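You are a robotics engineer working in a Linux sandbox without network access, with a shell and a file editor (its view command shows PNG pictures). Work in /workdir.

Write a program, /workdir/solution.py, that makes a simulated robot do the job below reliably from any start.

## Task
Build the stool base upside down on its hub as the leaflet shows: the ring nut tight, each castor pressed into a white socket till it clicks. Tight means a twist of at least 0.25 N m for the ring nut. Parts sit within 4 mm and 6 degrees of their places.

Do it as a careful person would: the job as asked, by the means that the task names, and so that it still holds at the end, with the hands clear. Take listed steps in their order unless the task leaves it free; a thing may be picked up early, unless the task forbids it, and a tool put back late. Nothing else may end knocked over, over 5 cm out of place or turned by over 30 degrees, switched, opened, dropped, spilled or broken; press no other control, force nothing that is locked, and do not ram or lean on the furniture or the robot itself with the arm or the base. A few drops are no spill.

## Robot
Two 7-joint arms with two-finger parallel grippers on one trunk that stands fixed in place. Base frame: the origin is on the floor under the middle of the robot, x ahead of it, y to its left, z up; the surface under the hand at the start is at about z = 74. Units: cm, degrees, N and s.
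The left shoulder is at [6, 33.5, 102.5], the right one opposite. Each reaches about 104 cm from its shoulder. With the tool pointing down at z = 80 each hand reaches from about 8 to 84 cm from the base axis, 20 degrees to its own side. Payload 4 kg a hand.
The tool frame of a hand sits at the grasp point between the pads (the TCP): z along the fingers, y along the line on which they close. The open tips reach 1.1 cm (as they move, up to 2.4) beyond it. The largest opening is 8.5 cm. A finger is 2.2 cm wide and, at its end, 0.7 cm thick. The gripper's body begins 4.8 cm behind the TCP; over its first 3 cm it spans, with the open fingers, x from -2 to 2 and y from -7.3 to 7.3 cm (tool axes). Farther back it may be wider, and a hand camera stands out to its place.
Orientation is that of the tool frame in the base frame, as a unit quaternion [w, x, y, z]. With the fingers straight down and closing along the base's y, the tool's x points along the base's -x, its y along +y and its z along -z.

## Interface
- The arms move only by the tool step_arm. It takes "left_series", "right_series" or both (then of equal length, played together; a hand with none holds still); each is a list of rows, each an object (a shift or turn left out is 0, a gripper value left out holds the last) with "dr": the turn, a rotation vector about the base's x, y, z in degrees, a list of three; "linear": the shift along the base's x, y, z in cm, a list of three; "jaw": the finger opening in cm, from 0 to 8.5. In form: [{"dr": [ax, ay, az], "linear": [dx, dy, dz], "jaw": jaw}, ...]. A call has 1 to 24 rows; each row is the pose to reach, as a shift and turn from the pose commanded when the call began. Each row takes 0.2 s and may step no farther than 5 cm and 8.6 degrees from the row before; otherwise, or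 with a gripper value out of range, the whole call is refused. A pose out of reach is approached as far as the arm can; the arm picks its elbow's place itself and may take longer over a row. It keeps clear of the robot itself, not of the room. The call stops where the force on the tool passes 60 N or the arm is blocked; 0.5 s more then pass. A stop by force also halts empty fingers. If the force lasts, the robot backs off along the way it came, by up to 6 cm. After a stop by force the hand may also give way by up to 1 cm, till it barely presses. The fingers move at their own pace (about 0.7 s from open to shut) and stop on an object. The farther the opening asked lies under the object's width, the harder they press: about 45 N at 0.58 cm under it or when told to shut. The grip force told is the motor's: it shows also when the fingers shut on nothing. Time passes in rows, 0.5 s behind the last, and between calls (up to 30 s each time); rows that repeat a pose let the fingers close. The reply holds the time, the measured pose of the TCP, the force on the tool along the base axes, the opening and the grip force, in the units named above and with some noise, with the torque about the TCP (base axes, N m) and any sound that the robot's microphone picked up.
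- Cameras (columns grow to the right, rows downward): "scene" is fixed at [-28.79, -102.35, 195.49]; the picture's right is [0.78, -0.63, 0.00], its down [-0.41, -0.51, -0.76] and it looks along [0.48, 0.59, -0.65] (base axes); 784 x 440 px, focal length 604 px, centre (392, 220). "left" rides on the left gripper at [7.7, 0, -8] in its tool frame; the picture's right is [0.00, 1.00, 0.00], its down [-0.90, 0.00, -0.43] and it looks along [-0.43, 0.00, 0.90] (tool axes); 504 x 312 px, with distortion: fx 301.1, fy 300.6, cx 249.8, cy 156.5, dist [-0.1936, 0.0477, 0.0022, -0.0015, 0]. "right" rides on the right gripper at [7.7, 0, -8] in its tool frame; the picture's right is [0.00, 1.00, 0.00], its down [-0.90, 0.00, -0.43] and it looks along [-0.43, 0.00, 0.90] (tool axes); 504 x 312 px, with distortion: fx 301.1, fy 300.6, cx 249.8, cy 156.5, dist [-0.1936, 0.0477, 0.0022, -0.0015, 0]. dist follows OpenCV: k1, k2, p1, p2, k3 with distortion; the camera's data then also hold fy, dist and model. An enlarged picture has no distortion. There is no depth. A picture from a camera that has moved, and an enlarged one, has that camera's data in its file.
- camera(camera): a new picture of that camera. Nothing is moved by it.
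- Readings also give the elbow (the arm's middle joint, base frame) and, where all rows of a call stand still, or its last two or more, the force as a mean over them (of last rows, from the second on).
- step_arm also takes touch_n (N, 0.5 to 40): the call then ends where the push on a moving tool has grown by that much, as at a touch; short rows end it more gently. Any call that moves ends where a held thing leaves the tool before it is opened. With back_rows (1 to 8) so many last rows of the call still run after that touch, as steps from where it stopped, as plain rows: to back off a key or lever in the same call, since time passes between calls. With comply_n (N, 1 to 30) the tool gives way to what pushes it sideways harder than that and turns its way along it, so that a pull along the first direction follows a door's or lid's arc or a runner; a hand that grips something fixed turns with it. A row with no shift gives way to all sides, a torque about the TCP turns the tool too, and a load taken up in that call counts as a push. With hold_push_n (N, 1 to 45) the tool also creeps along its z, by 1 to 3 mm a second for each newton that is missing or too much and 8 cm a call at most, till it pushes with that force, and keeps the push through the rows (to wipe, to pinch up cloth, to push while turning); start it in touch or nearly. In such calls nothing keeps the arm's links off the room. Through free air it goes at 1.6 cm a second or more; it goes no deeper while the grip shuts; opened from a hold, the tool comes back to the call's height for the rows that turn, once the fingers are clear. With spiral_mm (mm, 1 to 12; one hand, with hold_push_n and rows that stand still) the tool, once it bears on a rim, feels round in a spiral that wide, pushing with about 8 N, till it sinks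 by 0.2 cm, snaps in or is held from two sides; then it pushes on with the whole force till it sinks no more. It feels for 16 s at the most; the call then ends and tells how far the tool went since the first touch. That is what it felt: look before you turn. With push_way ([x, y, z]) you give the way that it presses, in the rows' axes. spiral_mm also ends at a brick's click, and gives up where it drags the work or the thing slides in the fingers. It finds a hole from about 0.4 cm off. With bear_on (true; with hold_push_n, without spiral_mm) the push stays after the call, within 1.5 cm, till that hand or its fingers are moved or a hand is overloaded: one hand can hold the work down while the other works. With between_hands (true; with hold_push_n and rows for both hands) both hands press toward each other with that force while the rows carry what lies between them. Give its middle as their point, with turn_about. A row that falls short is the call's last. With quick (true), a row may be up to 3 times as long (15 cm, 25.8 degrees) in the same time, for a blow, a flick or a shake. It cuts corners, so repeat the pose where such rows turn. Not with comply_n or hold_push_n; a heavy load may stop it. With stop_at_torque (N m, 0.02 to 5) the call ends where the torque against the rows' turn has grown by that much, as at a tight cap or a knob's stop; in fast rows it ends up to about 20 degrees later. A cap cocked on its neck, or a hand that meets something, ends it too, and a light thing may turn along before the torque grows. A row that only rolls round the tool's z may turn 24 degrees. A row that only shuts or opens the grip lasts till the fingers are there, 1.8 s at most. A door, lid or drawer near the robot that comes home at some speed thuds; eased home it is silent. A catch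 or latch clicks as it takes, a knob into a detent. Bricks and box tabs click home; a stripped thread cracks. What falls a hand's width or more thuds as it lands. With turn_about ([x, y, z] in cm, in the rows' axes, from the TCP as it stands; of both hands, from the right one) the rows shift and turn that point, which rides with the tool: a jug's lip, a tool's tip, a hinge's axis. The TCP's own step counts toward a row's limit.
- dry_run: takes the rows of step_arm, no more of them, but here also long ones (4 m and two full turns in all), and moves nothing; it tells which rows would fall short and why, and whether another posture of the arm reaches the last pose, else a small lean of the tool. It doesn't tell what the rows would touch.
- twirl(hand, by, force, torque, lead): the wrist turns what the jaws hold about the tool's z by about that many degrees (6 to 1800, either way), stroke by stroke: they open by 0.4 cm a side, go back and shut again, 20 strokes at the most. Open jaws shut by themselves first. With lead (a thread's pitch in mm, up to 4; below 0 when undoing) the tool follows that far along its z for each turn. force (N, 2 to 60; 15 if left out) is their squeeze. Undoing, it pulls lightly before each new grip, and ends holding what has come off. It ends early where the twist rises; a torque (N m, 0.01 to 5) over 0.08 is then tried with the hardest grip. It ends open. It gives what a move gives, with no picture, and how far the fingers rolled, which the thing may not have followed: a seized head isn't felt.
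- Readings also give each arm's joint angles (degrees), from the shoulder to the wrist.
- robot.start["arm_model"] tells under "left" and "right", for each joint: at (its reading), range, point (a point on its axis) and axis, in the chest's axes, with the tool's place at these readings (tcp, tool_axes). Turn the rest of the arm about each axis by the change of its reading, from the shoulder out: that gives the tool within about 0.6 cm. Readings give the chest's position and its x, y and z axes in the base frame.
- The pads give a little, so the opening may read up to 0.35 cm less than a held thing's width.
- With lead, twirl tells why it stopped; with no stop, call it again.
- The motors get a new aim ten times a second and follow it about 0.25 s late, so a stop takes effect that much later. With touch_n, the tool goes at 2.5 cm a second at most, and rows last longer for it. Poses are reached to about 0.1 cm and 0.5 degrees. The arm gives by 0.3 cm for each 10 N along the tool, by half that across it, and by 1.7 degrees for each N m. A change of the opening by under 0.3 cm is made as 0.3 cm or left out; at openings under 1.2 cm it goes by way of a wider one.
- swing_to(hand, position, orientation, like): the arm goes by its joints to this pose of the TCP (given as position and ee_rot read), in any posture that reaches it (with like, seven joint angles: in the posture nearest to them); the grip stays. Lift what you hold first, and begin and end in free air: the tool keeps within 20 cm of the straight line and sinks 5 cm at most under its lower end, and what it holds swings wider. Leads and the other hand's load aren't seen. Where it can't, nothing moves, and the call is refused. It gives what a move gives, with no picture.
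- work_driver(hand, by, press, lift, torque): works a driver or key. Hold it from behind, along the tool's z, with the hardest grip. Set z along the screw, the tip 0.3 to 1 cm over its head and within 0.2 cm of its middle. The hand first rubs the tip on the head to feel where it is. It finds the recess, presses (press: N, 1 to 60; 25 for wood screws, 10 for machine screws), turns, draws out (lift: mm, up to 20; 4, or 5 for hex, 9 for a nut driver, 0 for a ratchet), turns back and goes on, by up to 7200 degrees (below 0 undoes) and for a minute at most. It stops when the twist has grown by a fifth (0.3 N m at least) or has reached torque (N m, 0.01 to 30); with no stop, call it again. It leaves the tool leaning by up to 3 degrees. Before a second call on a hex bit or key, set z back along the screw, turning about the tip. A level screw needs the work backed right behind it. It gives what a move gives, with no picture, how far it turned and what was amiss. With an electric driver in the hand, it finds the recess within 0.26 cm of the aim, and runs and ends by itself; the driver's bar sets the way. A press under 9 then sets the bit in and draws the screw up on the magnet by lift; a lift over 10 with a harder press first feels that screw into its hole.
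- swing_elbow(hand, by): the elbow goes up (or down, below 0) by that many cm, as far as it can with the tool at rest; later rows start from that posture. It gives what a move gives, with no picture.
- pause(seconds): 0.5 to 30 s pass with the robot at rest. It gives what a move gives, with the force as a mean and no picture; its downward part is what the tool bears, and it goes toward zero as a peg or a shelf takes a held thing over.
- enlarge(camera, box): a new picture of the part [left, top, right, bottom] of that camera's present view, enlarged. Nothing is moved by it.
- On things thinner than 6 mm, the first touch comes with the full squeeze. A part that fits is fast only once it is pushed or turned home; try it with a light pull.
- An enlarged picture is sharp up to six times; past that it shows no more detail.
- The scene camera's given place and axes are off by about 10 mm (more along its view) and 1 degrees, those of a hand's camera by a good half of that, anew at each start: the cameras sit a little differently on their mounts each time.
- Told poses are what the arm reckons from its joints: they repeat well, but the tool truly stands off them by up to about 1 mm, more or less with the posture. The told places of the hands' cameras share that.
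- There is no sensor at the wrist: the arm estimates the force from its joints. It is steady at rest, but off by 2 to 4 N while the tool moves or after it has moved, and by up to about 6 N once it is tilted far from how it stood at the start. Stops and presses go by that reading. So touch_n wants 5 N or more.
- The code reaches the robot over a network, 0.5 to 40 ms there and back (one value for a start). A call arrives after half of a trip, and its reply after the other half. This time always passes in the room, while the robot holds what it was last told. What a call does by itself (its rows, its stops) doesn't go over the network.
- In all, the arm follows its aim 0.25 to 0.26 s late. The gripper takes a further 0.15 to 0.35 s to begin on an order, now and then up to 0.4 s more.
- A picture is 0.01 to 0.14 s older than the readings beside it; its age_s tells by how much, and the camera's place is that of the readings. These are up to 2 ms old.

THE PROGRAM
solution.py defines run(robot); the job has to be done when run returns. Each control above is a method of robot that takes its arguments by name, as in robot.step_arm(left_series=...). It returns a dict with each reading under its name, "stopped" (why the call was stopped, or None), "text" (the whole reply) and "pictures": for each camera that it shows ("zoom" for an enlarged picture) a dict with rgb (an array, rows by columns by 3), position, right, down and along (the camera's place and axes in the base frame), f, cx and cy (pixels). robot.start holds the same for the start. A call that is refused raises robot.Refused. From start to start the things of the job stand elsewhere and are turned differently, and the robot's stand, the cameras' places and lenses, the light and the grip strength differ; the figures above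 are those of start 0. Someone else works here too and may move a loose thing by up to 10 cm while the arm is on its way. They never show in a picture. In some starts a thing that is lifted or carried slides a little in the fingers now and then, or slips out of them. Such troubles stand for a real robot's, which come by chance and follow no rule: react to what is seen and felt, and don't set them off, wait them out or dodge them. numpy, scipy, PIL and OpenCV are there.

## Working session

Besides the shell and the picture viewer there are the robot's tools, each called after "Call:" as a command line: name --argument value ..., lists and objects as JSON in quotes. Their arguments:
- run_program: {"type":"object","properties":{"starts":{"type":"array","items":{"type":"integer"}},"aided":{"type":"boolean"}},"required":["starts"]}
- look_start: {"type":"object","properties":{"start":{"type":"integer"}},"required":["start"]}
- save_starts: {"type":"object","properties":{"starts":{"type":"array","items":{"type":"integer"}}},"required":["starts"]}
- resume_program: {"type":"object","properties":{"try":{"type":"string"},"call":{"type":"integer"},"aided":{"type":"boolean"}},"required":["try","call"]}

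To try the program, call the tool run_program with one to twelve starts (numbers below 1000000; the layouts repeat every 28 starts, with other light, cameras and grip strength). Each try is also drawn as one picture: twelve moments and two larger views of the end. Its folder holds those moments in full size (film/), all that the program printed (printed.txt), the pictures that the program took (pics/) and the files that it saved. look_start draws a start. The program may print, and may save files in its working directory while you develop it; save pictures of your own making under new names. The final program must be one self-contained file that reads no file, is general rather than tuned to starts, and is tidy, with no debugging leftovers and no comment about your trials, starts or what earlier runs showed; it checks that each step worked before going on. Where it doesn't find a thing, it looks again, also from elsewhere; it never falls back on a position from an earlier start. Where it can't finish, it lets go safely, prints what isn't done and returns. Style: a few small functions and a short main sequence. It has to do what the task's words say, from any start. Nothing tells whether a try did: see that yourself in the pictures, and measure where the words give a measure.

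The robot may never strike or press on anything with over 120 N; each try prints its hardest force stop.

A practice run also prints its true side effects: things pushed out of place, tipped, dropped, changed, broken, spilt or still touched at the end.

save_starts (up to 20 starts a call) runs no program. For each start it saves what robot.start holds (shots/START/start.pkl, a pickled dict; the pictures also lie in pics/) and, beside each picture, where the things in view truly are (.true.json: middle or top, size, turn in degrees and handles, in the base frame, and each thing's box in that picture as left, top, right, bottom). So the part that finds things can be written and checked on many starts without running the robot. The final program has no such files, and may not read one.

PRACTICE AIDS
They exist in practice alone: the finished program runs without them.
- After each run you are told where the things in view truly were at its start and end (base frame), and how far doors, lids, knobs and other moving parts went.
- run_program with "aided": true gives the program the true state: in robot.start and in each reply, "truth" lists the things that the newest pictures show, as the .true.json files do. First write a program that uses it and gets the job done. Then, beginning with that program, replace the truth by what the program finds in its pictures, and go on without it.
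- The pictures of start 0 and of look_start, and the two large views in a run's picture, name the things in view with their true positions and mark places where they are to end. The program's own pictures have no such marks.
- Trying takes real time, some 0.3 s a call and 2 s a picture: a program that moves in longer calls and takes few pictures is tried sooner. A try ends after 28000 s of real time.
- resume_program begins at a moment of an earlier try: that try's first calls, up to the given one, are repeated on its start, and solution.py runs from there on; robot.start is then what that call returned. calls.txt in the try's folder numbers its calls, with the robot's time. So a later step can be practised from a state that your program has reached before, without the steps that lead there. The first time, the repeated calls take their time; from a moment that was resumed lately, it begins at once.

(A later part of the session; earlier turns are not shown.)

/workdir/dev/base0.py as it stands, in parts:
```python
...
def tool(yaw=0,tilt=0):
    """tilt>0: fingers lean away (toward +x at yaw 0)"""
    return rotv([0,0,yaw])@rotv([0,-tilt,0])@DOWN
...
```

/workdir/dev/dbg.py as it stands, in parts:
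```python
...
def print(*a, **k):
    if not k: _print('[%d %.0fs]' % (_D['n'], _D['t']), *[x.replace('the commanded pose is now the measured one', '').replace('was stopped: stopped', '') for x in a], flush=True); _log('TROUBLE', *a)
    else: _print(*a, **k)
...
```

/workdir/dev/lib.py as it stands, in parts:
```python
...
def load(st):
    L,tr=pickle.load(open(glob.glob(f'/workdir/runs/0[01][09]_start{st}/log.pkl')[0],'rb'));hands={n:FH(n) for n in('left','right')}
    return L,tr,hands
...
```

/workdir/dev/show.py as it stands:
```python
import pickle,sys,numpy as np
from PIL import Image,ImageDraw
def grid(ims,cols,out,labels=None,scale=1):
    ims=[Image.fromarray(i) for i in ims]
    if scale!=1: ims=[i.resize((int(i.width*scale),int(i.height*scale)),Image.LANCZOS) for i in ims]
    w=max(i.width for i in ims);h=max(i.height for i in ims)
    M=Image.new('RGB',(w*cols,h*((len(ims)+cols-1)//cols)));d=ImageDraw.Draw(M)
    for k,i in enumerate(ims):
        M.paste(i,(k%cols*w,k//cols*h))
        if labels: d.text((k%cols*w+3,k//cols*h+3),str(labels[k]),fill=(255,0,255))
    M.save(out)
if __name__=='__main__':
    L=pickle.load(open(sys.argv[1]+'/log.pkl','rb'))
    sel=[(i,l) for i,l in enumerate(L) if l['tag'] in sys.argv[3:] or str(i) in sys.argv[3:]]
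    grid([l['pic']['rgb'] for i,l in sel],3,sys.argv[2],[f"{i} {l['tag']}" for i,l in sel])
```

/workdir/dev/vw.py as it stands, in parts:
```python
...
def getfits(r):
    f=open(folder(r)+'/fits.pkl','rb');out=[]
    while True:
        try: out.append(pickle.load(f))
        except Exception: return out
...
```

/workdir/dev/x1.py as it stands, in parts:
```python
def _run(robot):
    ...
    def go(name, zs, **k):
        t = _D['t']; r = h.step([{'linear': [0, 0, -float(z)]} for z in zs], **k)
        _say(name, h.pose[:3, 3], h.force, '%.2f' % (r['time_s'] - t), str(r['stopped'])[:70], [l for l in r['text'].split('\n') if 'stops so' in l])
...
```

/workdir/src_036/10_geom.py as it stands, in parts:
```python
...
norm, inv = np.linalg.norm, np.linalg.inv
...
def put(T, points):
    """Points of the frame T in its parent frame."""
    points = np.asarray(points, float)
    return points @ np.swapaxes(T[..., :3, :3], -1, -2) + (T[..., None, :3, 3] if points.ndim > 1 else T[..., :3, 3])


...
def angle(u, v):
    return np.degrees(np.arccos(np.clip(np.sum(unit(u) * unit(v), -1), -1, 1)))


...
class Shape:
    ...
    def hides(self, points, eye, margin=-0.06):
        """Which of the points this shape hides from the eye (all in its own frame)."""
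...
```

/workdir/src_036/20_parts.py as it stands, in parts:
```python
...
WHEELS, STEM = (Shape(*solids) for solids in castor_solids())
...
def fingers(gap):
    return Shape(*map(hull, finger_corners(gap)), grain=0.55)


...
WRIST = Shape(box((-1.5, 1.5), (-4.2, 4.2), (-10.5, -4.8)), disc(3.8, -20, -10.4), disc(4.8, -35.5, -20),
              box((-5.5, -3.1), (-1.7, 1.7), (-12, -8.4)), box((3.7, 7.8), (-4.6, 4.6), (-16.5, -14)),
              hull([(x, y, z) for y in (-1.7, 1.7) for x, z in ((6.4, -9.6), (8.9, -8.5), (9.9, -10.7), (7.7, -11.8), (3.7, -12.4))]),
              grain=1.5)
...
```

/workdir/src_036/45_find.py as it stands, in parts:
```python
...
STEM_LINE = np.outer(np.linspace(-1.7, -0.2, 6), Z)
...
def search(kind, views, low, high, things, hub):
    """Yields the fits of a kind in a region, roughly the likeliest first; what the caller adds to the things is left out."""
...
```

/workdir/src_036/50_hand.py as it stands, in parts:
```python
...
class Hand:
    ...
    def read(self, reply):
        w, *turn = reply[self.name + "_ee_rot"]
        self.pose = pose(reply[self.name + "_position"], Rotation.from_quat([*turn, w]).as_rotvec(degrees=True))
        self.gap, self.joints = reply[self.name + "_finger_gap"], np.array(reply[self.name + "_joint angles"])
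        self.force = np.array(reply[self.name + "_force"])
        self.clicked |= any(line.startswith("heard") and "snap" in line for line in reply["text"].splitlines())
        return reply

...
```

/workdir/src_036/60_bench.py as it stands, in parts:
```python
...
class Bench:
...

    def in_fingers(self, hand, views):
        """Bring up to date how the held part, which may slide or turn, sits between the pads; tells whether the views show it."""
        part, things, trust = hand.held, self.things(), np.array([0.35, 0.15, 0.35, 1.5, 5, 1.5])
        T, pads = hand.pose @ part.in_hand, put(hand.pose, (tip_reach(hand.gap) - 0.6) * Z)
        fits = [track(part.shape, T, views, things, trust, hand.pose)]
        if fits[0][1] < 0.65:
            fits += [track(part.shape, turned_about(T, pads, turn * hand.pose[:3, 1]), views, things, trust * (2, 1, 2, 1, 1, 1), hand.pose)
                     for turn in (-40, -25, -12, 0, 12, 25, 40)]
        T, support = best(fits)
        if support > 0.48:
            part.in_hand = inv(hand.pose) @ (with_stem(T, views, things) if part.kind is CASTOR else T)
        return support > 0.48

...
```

```bash
cd /workdir/runs; cat > /workdir/dev/st_grab.py <<'E'
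import re,glob,sys
for f in sorted(glob.glob('/workdir/runs/03[0-9]*/log.txt')+glob.glob('/workdir/runs/02[6-9]*/log.txt')+glob.glob('/workdir/runs/04*/log.txt')):
    L=open(f).read().split('\n'); kind=None; op=None
    for i,l in enumerate(L):
        m=re.search(r'track inspect (\w+)',l)
        if m: kind=m.group(1)
        m=re.search(r"\{'jaw': ([\d.]+)\}.* g ([\d.]+) F",l)
        if m:
            j,g=float(m.group(1)),float(m.group(2))
            if j==0 and kind==sys.argv[1]:
                nxt=[]
                for l2 in L[i+1:]:
                    if 'FETCH' in l2: break
                    if 'TROUBLE' in l2: nxt.append(l2.split('TROUBLE')[1][:60]); break
                    if re.search(r'\] (lower|aside|press)',l2): nxt.append(' '.join(l2.split('] ',1)[1].split()[:4]))
                print(f.split('/')[-2],l.split()[0][1:],'open',op,'gap',g,l.split('->')[1].split('g')[0],nxt)
            op=j
E
python3 /workdir/dev/st_grab.py leg | awk '$4!="4.3" && $4!="4.2" && $4!="3.95"' | cut -c1-200; echo; python3 /workdir/dev/st_grab.py leg | wc -l;  python3 /workdir/dev/st_grab.py castor | awk '$4=="5.3"' | cut -c1-260; python3 /workdir/dev/st_grab.py castor | wc -l
```

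```text
026_start15 323 open 5.0 gap 3.52  [82.87 11.81 78.57]  [" fit_leg: the leg can't be made out in the fingers"]
026_start16 345 open 5.32 gap 3.33  [83.03 43.08 79.55]  [" fit_leg: the leg can't be made out in the fingers"]
026_start17 324 open 5.0 gap 3.2  [83.88 29.48 79.06]  ['lower leg l 0.06']
026_start18 302 open 5.1 gap 3.01  [84.31 25.92 78.96]  ['lower leg l -0.05']
026_start19 352 open 5.0 gap 2.89  [82.96 33.47 78.83]  ['lower leg l -0.04']
026_start31 389 open 5.32 gap 2.91  [82.61 16.58 79.13]  [' fit_leg: the left hand was stopped: stopped in row 5 (left ']
026_start31 433 open 5.0 gap 2.91  [84.24 17.37 79.07]  ['lower leg l 0.01']
026_start32 327 open 5.0 gap 2.93  [83.64 18.42 78.82]  ['lower leg l 0.04']
026_start36 354 open 4.6 gap 3.09  [77.44 43.59 79.54]  ['lower leg l -0.02']
028_start18 353 open 4.25 gap 3.04  [66.4  43.24 78.  ]  [" fit_leg: the leg can't be brought to its place as it is hel"]
028_start18 373 open 6.3 gap 3.01  [46.99  9.57 96.48]  [" fit_leg: the leg can't be brought to its place as it is hel"]
029_start18 353 open 4.25 gap 3.01  [66.42 43.27 77.98]  ['lower leg r -0.00', ' The stool base is built.']
029_start18 373 open 6.2 gap 2.88  [49.81  8.47 97.69]  ['lower leg r -0.00', ' The stool base is built.']
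030_start37 351 open 5.32 gap 3.2  [83.28 41.17 79.06]  [" fit_leg: the leg can't be made out in the fingers"]
030_start38 319 open 4.6 gap 2.92  [79.18 35.93 78.71]  ['lower leg l -0.08']
030_start40 323 open 4.75 gap 3.28  [81.83  3.29 78.65]  [" fit_leg: the leg can't be made out in the fingers"]
030_start41 373 open 5.42 gap 3.54  [51.56 27.22 79.19]  [" fit_leg: the leg can't be made out in the fingers"]
030_start43 326 open 5.0 gap 3.56  [82.86 11.69 78.59]  [" fit_leg: the leg can't be made out in the fingers"]
030_start44 321 open 5.32 gap 3.33  [83.12 43.02 79.53]  [" fit_leg: the leg can't be made out in the fingers"]
030_start45 323 open 5.0 gap 2.92  [83.77 29.57 79.12]  ['lower leg l -0.06']
030_start46 326 open 4.75 gap 2.67  [80.69 21.57 78.85]  ['lower leg l -0.04']
036_start18 355 open 4.75 gap 2.68  [80.71 21.75 78.71]  ['lower leg l -0.10']
036_start21 352 open 5.0 gap 2.92  [80.49 38.59 79.09]  ['lower leg l -0.09']
036_start23 395 open 5.0 gap 3.16  [81.52 20.77 79.07]  ['lower leg l 0.04']
036_start26 190 open 5.1 gap 3.67  [79.95 31.78 78.19]  ['lower leg r -0.05']
036_start26 211 open 5.95 gap 2.77  [52.22 -1.68 96.91]  ['lower leg r -0.05']
036_start51 279 open 5.0 gap 3.25  [81.34 21.14 78.86]  [" fit_leg: the leg can't be made out in the fingers"]
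036_start54 177 open 5.1 gap 3.72  [79.82 31.9  78.08]  ['lower leg r -0.04']
036_start54 197 open 5.95 gap 2.89  [52.32 -1.7  96.79]  ['lower leg r -0.04']
036_start6 329 open 4.7 gap 3.2  [78.84 39.11 78.88]  ['lower leg l 0.06']
037_start56 275 open 4.6 gap 2.87  [82.14 -6.78 78.59]  ['lower leg l -0.07']
037_start56 329 open 4.35 gap 2.69  [75.56 36.68 78.73]  ['lower leg l 0.02']
037_start57 322 open 5.0 gap 3.13  [84.12 28.42 79.01]  ['lower leg l -0.03']
037_start58 326 open 5.32 gap 3.25  [83.87 27.24 79.1 ]  [' fit_leg: the left hand fell short']
037_start60 327 open 5.0 gap 2.89  [83.41 18.53 78.76]  ['lower leg l -0.09']
037_start63 317 open 4.6 gap 2.96  [81.8  37.92 78.91]  ['lower leg l 0.01']
037_start64 402 open 4.6 gap 2.88  [77.37 43.65 79.48]  ['lower leg l -0.06']
037_start65 352 open 5.32 gap 2.96  [83.33 41.21 79.37]  ['lower leg l -0.03']
037_start66 322 open 4.6 gap 2.88  [79.26 35.9  78.89]  ['lower leg l -0.02']
037_start67 306 open 4.4 gap 3.12  [56.41 36.96 81.  ]  ['aside leg True [52.64', 'lower leg l -0.07']
037_start68 322 open 5.07 gap 3.47  [81.71  3.17 78.49]  [" fit_leg: the leg can't be made out in the fingers"]
037_start87 328 open 5.32 gap 3.31  [82.49 16.59 78.99]  [" fit_leg: the leg can't be made out in the fingers"]

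219
026_start13 862 open 5.3 gap 3.96  [ 58.86 -47.5   76.7 ]  ['lower castor r 0.16', 'press 4']
026_start15 907 open 5.3 gap 4.0  [ 76.32 -56.39  77.51]  ['aside castor True [52.58', 'lower castor l 0.16', 'press 3']
026_start15 1099 open 5.3 gap 3.87  [ 56.77 -46.14  80.22]  ['aside castor True [52.7', 'lower castor r 0.17', 'press 5']
026_start15 1180 open 5.3 gap 3.97  [ 57.73 -56.93  77.81]  ['aside castor True [52.59', 'lower castor l 0.14', 'press 6', ' The stool base is built.']
026_start16 955 open 5.3 gap 4.06  [ 59.65 -26.67  78.58]  ['lower castor r 0.11', 'press 4']
026_start17 721 open 5.3 gap 3.87  [ 61.43 -26.11  80.45]  ['aside castor True [52.55', " fit_socket: the socket wasn't caught"]
026_start17 877 open 5.3 gap 3.97  [52.83 12.2  77.61]  ['lower castor l 0.12', 'press 3']
026_start17 918 open 5.3 gap 3.97  [ 50.94 -26.82  78.42]  ['lower castor r 0.10', 'press 4']
030_start37 954 open 5.3 gap 3.85  [ 50.15 -24.69  80.79]  ['aside castor True [52.49', 'lower castor r 0.08', 'press 4']
030_start37 984 open 5.3 gap 3.95  [52.12 12.41 77.49]  ['lower castor r 0.08', 'press 4']
030_start40 976 open 5.3 gap 4.0  [ 80.25 -39.81  76.82]  ['lower castor r 0.30', 'press 2']
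030_start41 1052 open 5.3 gap 4.01  [ 58.72 -47.77  76.61]  [' fit_castor: the right hand was stopped: stopped in row 3 (r']
030_start41 1201 open 5.3 gap 3.91  [ 43.36 -61.8   79.04]  ['aside castor True [', 'lower castor r 0.16', 'press 6', ' The stool base is built.']
030_start41 1233 open 5.3 gap 3.94  [ 58.05 -18.72  77.55]  ['lower castor r 0.16', 'press 6', ' The stool base is built.']
030_start42 1002 open 5.3 gap 3.95  [ 58.24 -37.28  76.68]  ['lower castor r 0.14', 'press 2']
030_start43 806 open 5.3 gap 4.0  [ 58.98 -43.54  80.39]  ['lower castor r 0.11', 'press 1']
030_start43 894 open 5.3 gap 4.0  [ 76.26 -56.37  77.63]  ['aside castor True [52.61', 'lower castor l 0.12', 'press 4']
030_start43 975 open 5.3 gap 3.96  [ 57.53 -56.68  77.75]  ['aside castor True [52.63', 'lower castor l 0.18', 'press 5']
030_start43 1046 open 5.3 gap 3.84  [ 56.69 -46.03  80.29]  ['aside castor True [52.52', 'lower castor r 0.07', 'press 6', ' The stool base is built.']
030_start44 933 open 5.3 gap 3.95  [ 59.1  -27.26  80.3 ]  ['aside castor True [52.45', 'lower castor l 0.13', 'press 4']
030_start45 687 open 5.3 gap 3.85  [ 61.21 -26.51  80.53]  ['aside castor True [52.44', 'lower socket r -0.28']
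030_start45 832 open 5.3 gap 3.96  [52.63 12.18 77.51]  ['lower castor l 0.03', 'press 2']
030_start45 873 open 5.3 gap 3.96  [ 50.81 -27.15  78.51]  ['lower castor r 0.24', 'press 3']
036_start21 1000 open 5.3 gap 4.0  [ 59.19 -37.51  77.64]  ['aside castor True [52.42', 'lower castor r 0.14', 'press 5', ' The stool base is built.']
036_start23 455 open 5.3 gap 3.84  [ 53.99 -17.08  80.39]  ['aside castor True [64.55', 'lower plate l -0.04']
036_start23 1312 open 5.3 gap 3.92  [63.38  0.8  79.7 ]  ['aside castor True [', 'lower castor r 0.12', 'press 3']
036_start26 115 open 5.3 gap 3.96  [ 56.54 -13.93  78.54]  ['aside castor True [52.54', 'aside castor True [', 'aside castor True [']
036_start51 504 open 5.3 gap 3.88  [ 53.95 -16.96  80.42]  ['aside castor True [64.54', 'lower plate r -0.06']
036_start51 1392 open 5.3 gap 3.95  [63.46  0.72 79.72]  ['aside castor True [58.6', 'lower castor r 0.12', 'press 6', ' The stool base is built.']
036_start54 114 open 5.3 gap 3.95  [ 56.55 -14.12  78.53]  ['aside castor True [52.57', 'aside castor True [']
037_start58 939 open 5.3 gap 3.95  [ 79.39 -46.68  77.66]  ['aside castor True [52.45', 'lower castor l 0.15', 'press 3']
037_start60 924 open 5.3 gap 3.97  [ 44.11 -38.97  77.53]  ['aside castor True [52.44', 'lower castor r 0.16', 'press 4']
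037_start65 966 open 5.3 gap 3.84  [ 50.04 -24.63  80.82]  ['aside castor True [52.54', 'lower castor r 0.12', 'press 5', ' The stool base is built.']
037_start65 997 open 5.3 gap 3.97  [52.   12.19 77.45]  ['lower castor r 0.12', 'press 5', ' The stool base is built.']
037_start68 941 open 5.3 gap 3.95  [ 79.34 -40.1   76.45]  ['lower castor r 0.06', " fit_castor: the castor didn't click"]
037_start69 914 open 5.3 gap 3.97  [ 58.51 -47.39  76.84]  ['lower castor r 0.14', 'press 4']
290
```

```bash
cd /workdir/dev && cat vw.py; python3 vw.py 037_start68 ../v/b.png 984 984r 1025 1025r 1036 1036r 2>&1 | tail -3; cat t_sw.py t_r.py
```

```text
"""usage: vw.py run out n1 n2 ... : draws views with the fits made in them"""
from lib import *
SH={k.name:k.shape for k in KINDS};SH['hub']=HUB;SH['wheels']=WHEELS
def folder(r): return glob.glob('/workdir/runs/%s*'%r)[0] if not os.path.isdir(r) else r
def getview(r,n):
    d=pickle.load(open(folder(r)+'/view%04d.pkl'%n,'rb'));h=FH(d['hand']);h.pose,h.gap,h.mount=d['pose'],d['gap'],d['mount']
    v=View(h,[{**t,'rgb':cv2.imdecode(t['rgb'],1)} for t in d['tiles']]);v.n=n;return v
def getfits(r):
    f=open(folder(r)+'/fits.pkl','rb');out=[]
    while True:
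        try: out.append(pickle.load(f))
        except Exception: return out
if __name__=='__main__':
    r=sys.argv[1];F=getfits(r);ims=[];labs=[]
    for a in sys.argv[3:]:
        n=int(a.rstrip('r'));v=getview(r,n);items=[]
        if not a.endswith('r'):
            last={}
            for f in F:
                for m,cam in f['views']:
                    if m==n and f['name'] in SH and (f['name'] not in last or f['who']!='inspect' or f['sup']>last[f['name']][0]['sup']): last[f['name']]=(f,cam)
            for f,cam in last.values(): items.append((SH[f['name']],v.camera@inv(cam)@f['T'],(0,255,0) if f['name']!='hub' else (0,128,255)))
        im=draw(v,items);s=640/im.shape[1];ims.append(cv2.resize(im,None,fx=s,fy=s,interpolation=cv2.INTER_AREA));labs.append(a)
    grid(ims,2 if len(ims)<5 else 3,sys.argv[2],labs,1 if len(ims)<5 else .8)
from lib import *
def mkbench(run,n):
    st=int(glob.glob('/workdir/runs/%s*'%run)[0].split('start')[1])
    class R: start=pickle.load(open(f'/workdir/shots/{st if st<36 else st%28}/start.pkl','rb'))
    b=Bench(R);S=pickle.load(open(glob.glob('/workdir/runs/%s*'%run)[0]+'/state%04d.pkl'%n,'rb'));b.set_hub(S['hub'])
    for d in S['parts']:
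        kind=next(k for k in KINDS if k.name==d['kind']);p=Part(kind,kind.shape,d['pose']);vars(p).update({k:v for k,v in d.items() if k!='kind'});b.parts.append(p)
    for h,m,post,held in zip(b.hands,S['mounts'],S['posts'],S['held']): h.mount,h.post,h.held=m,post,None if held is None else b.parts[held]
    return b
if __name__=='__main__':
    b=mkbench('016',441)
    s=b.loose(SOCKET)[0];print(s.middle)
    leg=min([l for l in b.fitted(LEG) if l.middle[1]<-5],key=lambda l:-l.middle[0])
    p=b.plan(s,s.pose,leg.pose@pose(BOSS+1.2*Z)@YAWS);h=p.hand
    A=raised(s.pose@p.grip.pose,HOVER);B=raised(p.goal@p.grip.pose,1.7)
    qa,qb=h.posture(A[None],HOVER)[0][0],h.posture(B[None],2.9)[0][0];print(qa,qb)
    st=h.robot.start;path=frame(st["chest position"],st["chest axes"])@forward(st['arm_model'][h.name],np.linspace(qa,qb,12));print(path[:,:3,3])
"""Monte Carlo: is there a way on from any resting pose?"""
from t_sw import *
rng=np.random.default_rng(int(sys.argv[2]))
kind={k.name:k for k in KINDS}[sys.argv[1]]
b=mkbench('025_start13',738)
b.parts=[p for p in b.parts if p.fitted and (kind in(SOCKET,CASTOR) or p.kind is LEG and kind is not LEG)]
leg=b.fitted(LEG)[0] if kind is not LEG else None
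for n in range(int(sys.argv[3])):
    while True:
        xy=rng.uniform((-24,-58),(22,50));on=-19.5<xy[0] and -44.7<xy[1]<45
        R={SOCKET:[spin(X,0),spin(X,180),spin(X,79),spin(X,79)],CASTOR:[spin(Y,-95),spin(Y,62),spin(X,90),spin(X,-90)],LEG:[spin(Y,11),spin(X,90),spin(X,-90),spin(X,180)@spin(Y,8)],PLATE:[pose(),spin(X,170)],NUT:[pose(),spin(X,180),spin(X,90)]}[kind]
        j=rng.integers(len(R));T=b.hub@pose((*xy,BOARD if on else TABLE))@spin(Z,rng.uniform(0,360))@resting(kind.shape,[R[j]],360)[0]
        if clearance(put(T,kind.shape.skin),b.things()+b.bounds).min()>-0.1: break
    p=Part(kind,kind.shape,tidied(kind,T));b.parts.append(p);txt='';t0=time.time()
    leg=b.fitted(LEG)[rng.integers(5)] if kind is not LEG else None
    goals={LEG:lambda:b.hub@SEATS[[rng.integers(5)]],PLATE:lambda:b.hub@YAWS,NUT:lambda:b.hub@raised(YAWS,2.93),SOCKET:lambda:leg.pose@raised(pose(BOSS)@YAWS,1),CASTOR:lambda:leg.pose@raised(pose(BOSS)@YAWS,.41)}[kind]()
    b.grab=lambda plan:True
    def pd(hand,goal): p.pose=goal
    b.put_down=pd
    def po(hand,grip):
        global txt
        T,g=b.meeting(hand,p,grip);o=b.other(hand);txt+=' pass %s %s lean %.0f %.0f'%(hand.name,put(T,p.shape.middle),angle((T@grip.held)[:3,2],-Z),angle((T@g.held)[:3,2],-Z));p.in_hand=inv(g.held);o.held=p;o.gap=g.width;p.pose=b.handiest(o,*b.free_places(p,p.in_hand));p.in_hand=o.held=None;o.gap=8.5
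    b.pass_on=po
    for k in range(4):
        if b.plan(p,p.pose,goals): txt+=' OK';break
        if kind is LEG and p.pose[2,2]<.6 and (r:=b.relay([p],goals)):
            A,B=r;h=B.hand;p.in_hand=inv(B.grip.held);h.held=p;h.gap=3;t1=time.time();g=b.place_for(h);txt+=' OK relay %s %.1f %.1f %s place %s %.0f %.0fs'%(A.hand.name,A.cost,B.cost,put(A.goal,p.shape.middle),g[:3,3],angle(g[:3,2],Z),time.time()-t1);h.held=None;h.gap=8.5;break
        if not b.set_aside(p,goals): txt+=' STUCK';break
        txt+=' ->%d'%angle(p.pose[:3,2],Z)
    print(kind.name,j,xy.round(),txt,'%.0fs'%(time.time()-t0),flush=True);b.parts.remove(p)
```

View /workdir/v/b.png

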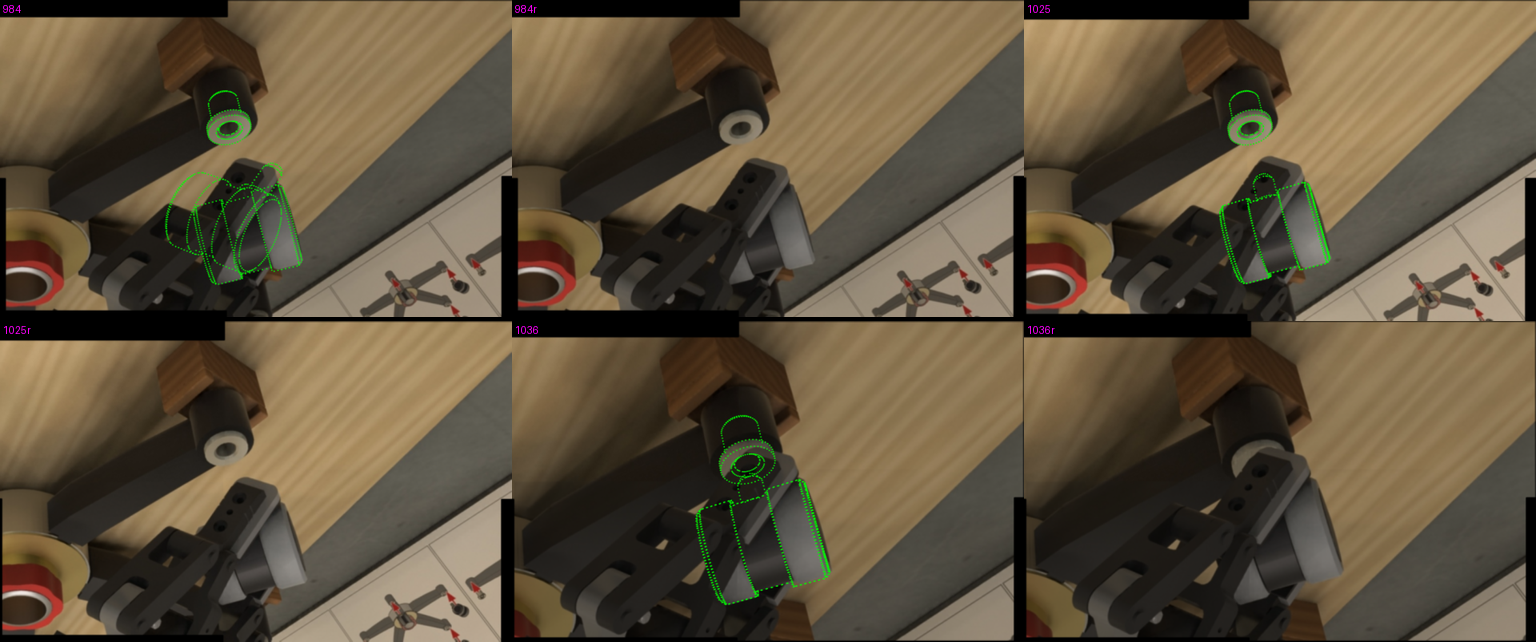

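```bash
cd /workdir/dev && cat lib.py | head -30; cat > t_hid.py <<'E'
from vw import *
import re
rows=[]
for r in sorted(glob.glob('/workdir/runs/03[067]_start*')):
    F=getfits(r);L=open(r+'/log.txt').read().split('\n')
    ns=[int(l.split()[0][1:]) for l in L if 'lined up castor' in l]
    lows=[float(l.split('lower castor')[1].split()[1]) for l in L if 'lower castor' in l]
    for n in ns:
        f=[f for f in F if f['who']=='in_fingers' and f['n']<=n][-1]
        d=pickle.load(open(r+'/view%04d.pkl'%f['views'][0][0],'rb'));tool,gap=d['pose'],d['gap'];T=f['T'];eye=f['views'][1][1][:3,3]
        P=put(inv(tool)@T,STEM_LINE);e=put(inv(tool),eye)
        a=fingers(round(gap,1)).hides(P,e,0.2)|WRIST.hides(P,e,.2);w=WHEELS.hides(STEM_LINE,put(inv(T),eye),0.1)
        low=[l for l in L if 'lower castor' in l and int(l.split()[0][1:])>n]
        low=float(low[0].split('lower castor')[1].split()[1]) if low else None
        rows.append((r.split('/')[-1],n,gap,''.join('F' if x else 'w' if y else '.' for x,y in zip(a,w)),low,int(angle(tool[:3,2],-Z))))
from collections import Counter
print(len(rows),Counter(r[3] for r in rows).most_common())
for r in rows:
    if r[3][:3].count('.')<2 or r[4]>.3: print(r)
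E
python3 t_hid.py
```

```text
import sys,pickle,time,glob,os
os.environ['OMP_NUM_THREADS']=os.environ['OPENBLAS_NUM_THREADS']='1'
for f in sorted(glob.glob('/workdir/src/*.py')): exec(compile(open(f).read(),f,'exec'))
from show import grid
cv2.setNumThreads(1)
np.set_printoptions(precision=2,suppress=True,linewidth=170)
class FH:
    def __init__(s,n): s.name=n;s.mount=np.eye(4);s.white=np.ones(3,np.float32)*255*200;s.gap=8.5
def mkview(l,hands):
    h=hands[l['hand']];p=l['pics'][0];C=pose(p['position'],Rotation.from_matrix(np.transpose([p[k] for k in('right','down','along')])).as_rotvec(degrees=True));h.pose=l['T'] if 'exact' in l else C@inv(LENS);h.gap=l['gap']
    v=View(h,[{**p,'rgb':cv2.imdecode(p['rgb'],1)} for p in l['pics']]);v.tag=l['tag'];return v
def load(st):
    L,tr=pickle.load(open(glob.glob(f'/workdir/runs/0[01][09]_start{st}/log.pkl')[0],'rb'));hands={n:FH(n) for n in('left','right')}
    return L,tr,hands
def draw(v,items,crop=None,scale=1,others=()):
    im=np.clip(v.image**2/255,0,255).astype(np.uint8)
    if scale!=1: im=cv2.resize(im,None,fx=scale,fy=scale,interpolation=cv2.INTER_CUBIC)
    for sh,T,*c in items:
        e=visible_edges(sh,T,v,others)
        for q in v.pixels(put(inv(v.camera)@T,e[:,:3])): cv2.circle(im,tuple(np.round(((q+.5)*scale-.5)*16).astype(int)),11,c[0] if c else (0,255,0),-1,cv2.LINE_AA,4)
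    if crop is not None:
        p,r=crop;c=put(inv(v.camera),p);q=(v.pixels(c)+.5)*scale;R=int(r*v.f/c[2]*scale);im=cv2.getRectSubPix(im,(2*R,2*R),tuple(map(float,q)))
    return im
def box_places(lo,hi,step): return np.stack(np.meshgrid(*[np.arange(a,b+1e-6,step) for a,b in zip(lo,hi)]),-1).reshape(-1,3)
NAMES={'stool leg':'leg','white socket':'socket','clamp plate':'plate','stool castor':'castor'}
def world(st):
    cal=pickle.load(open('/workdir/dev/cal.pkl','rb'));L,tr,hands=load(st)
    for n in hands: hands[n].mount=cal[st][1][n]
    return cal[st][0],[mkview(l,hands) for l in L if l['tag']=='survey'],tr,hands,L
148 [('......', 88), ('.....w', 13), ('....wF', 6), ('FFFFFF', 6), ('...FFF', 5), ('....FF', 5), ('....ww', 5), ('.FFFFF', 4), ('.....F', 3), ('..FFFF', 3), ('...wFF', 3), ('..wwww', 2), ('...www', 2), ('.wFFFF', 1), ('...wwF', 1), ('.wwwww', 1)]
('030_start39', 916, 4.21, '.wFFFF', 0.14, 57)
('030_start40', 1004, 4.0, 'FFFFFF', 0.3, 63)
('030_start42', 1031, 3.95, 'FFFFFF', 0.14, 60)
('030_start44', 872, 4.2, '.FFFFF', 0.14, 59)
('030_start46', 805, 4.2, '.FFFFF', 0.12, 50)
('036_start6', 985, 4.19, '.FFFFF', 0.14, 52)
('037_start57', 910, 4.19, '......', 0.38, 62)
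('037_start64', 898, 4.2, 'FFFFFF', 0.12, 53)
('037_start67', 952, 4.25, '.FFFFF', 0.17, 59)
('037_start68', 969, 3.92, 'FFFFFF', 0.06, 41)
('037_start68', 1008, 3.92, 'FFFFFF', 0.06, 42)
('037_start68', 1037, 3.92, 'FFFFFF', 0.06, 43)
('037_start69', 940, 3.97, '.wwwww', 0.14, 47)
```

```bash
cd /workdir/runs; grep -H -A2 "spiral_mm" 02[4-9]*/log.txt 03*/log.txt | sed -e "s/'linear': //; s/'dr': //; s/log.txt//; s/{'hold_push_n.*}//" | cut -c1-260 | head -40; echo; cat 02[6-9]*/log.txt 03*/log.txt | grep TROUBLE | sed -e 's/.*TROUBLE //; s/row [0-9]*//; s/left hand/hand/g; s/right hand/hand/g; s/right arm/arm/; s/left arm/arm/' | cut -c1-110 | sort | uniq -c | sort -rn
```

```text
037_start68/:[1010 1412s 2467] r step_ 2 {}  -> [72.71 26.65 86.1 ] g 3.92 F [-2.5  3.8  7.7] q  the right tool went since the first touch: [-0.02, 0.57, -0.01] | 
037_start68/-[1011 1414s 2476] r step_ 10 {[-0.06, -0.62, -2.19], [-0.69, 0.25, -0.13]} {'touch_n': 10} -> [72.73 26.55 86.12] g 3.92 F [-1.6  2.   1.7] q  stopped in row 8 (right hand): the force on the tool changed by as much as was asked; the commanded pose
037_start68/-[1012 1416s 2480] r step_ 6 {[0.0, 0.0, 2.7], [0.0, 0.0, 0.0]} {'touch_n': 20} -> [72.81 26.53 88.76] g 3.92 F [-1.8  1.1 -2.3] q  
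--
037_start68/:[1039 1442s 2539] r step_ 2 {}  -> [71.72 26.84 84.3 ] g 3.92 F [-0.5  2.7  1.7] q  the right tool went since the first touch: [-0.7, 0.47, -1.81] | stopped in row 2 (right hand): it sank and bears again, or is held from two sides; the commanded p
037_start68/-[1040 1443s 2543] r step_ 4 {[0.63, -0.63, -0.3], [-0.04, 0.59, 0.32]} {'touch_n': 10} -> [71.82 26.82 84.32] g 3.92 F [-6.2  6.   3.2] q  
037_start68/-[1040 1443s 2543] lower castor r 0.06 [-6.2  6.   3.2]

     37 The stool base is built.
     10 fit_leg: the leg can't be made out in the fingers
     10 fit_leg: the leg can't be brought to its place as it is held
      7 fit_castor: the hand was stopped: stopped in  (hand): the held thing left the tool; the commanded pose is now 
      6 fit_leg: no leg could be picked up
      6 fit_castor: there is no place for the castor
      5 fit_socket: the socket wasn't caught
      4 fit_leg: the hand was stopped: stopped in  (hand): the held thing left the tool; the commanded pose is now the
      3 fit_leg: a leg is missing
      3 fit_castor: the fingers met something over the castor
      3 fit_castor: a castor is missing
      2 fit_castor: the arm's swing was stopped: stopped (hand): the held thing left the tool; the commanded pose is n
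      1 screw_nut: the ring nut wasn't caught
      1 run:1815 run:1718 persist:1702 fit_castor:1687 _dfetch:1792 fetch:1507 g:1776 look_for:1248 look_round:1222 fa
      1 run:1721 run:1624 persist:1608 fit_leg:1550 _dfetch:1698 fetch:1419 g:1682 look_for:1219 look_round:1205 look:
      1 lay_plate: the plate wasn't caught
      1 fit_socket: the hand was stopped: stopped in  (hand): the held thing left the tool; the commanded pose is now 
      1 fit_socket: the arm's swing was stopped: stopped (hand): the held thing left the tool; the commanded pose is n
      1 fit_socket: no socket could be picked up
      1 fit_leg: the leg wasn't caught
      1 fit_leg: the hand fell short
      1 fit_leg: the arm's swing was stopped: stopped (hand): the held thing left the tool; the commanded pose is now 
      1 fit_castor: the hand fell short
      1 fit_castor: the castor wasn't caught
      1 fit_castor: the castor has slipped out
      1 fit_castor: the castor didn't click
      1 fit_castor: the castor can't be brought to its place as it is held
      1 Gave up, as fit_leg failed time and again. Not fitted: 1 x leg.
      1 Gave up, as fit_castor failed time and again. Not fitted: 4 x castor.
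```

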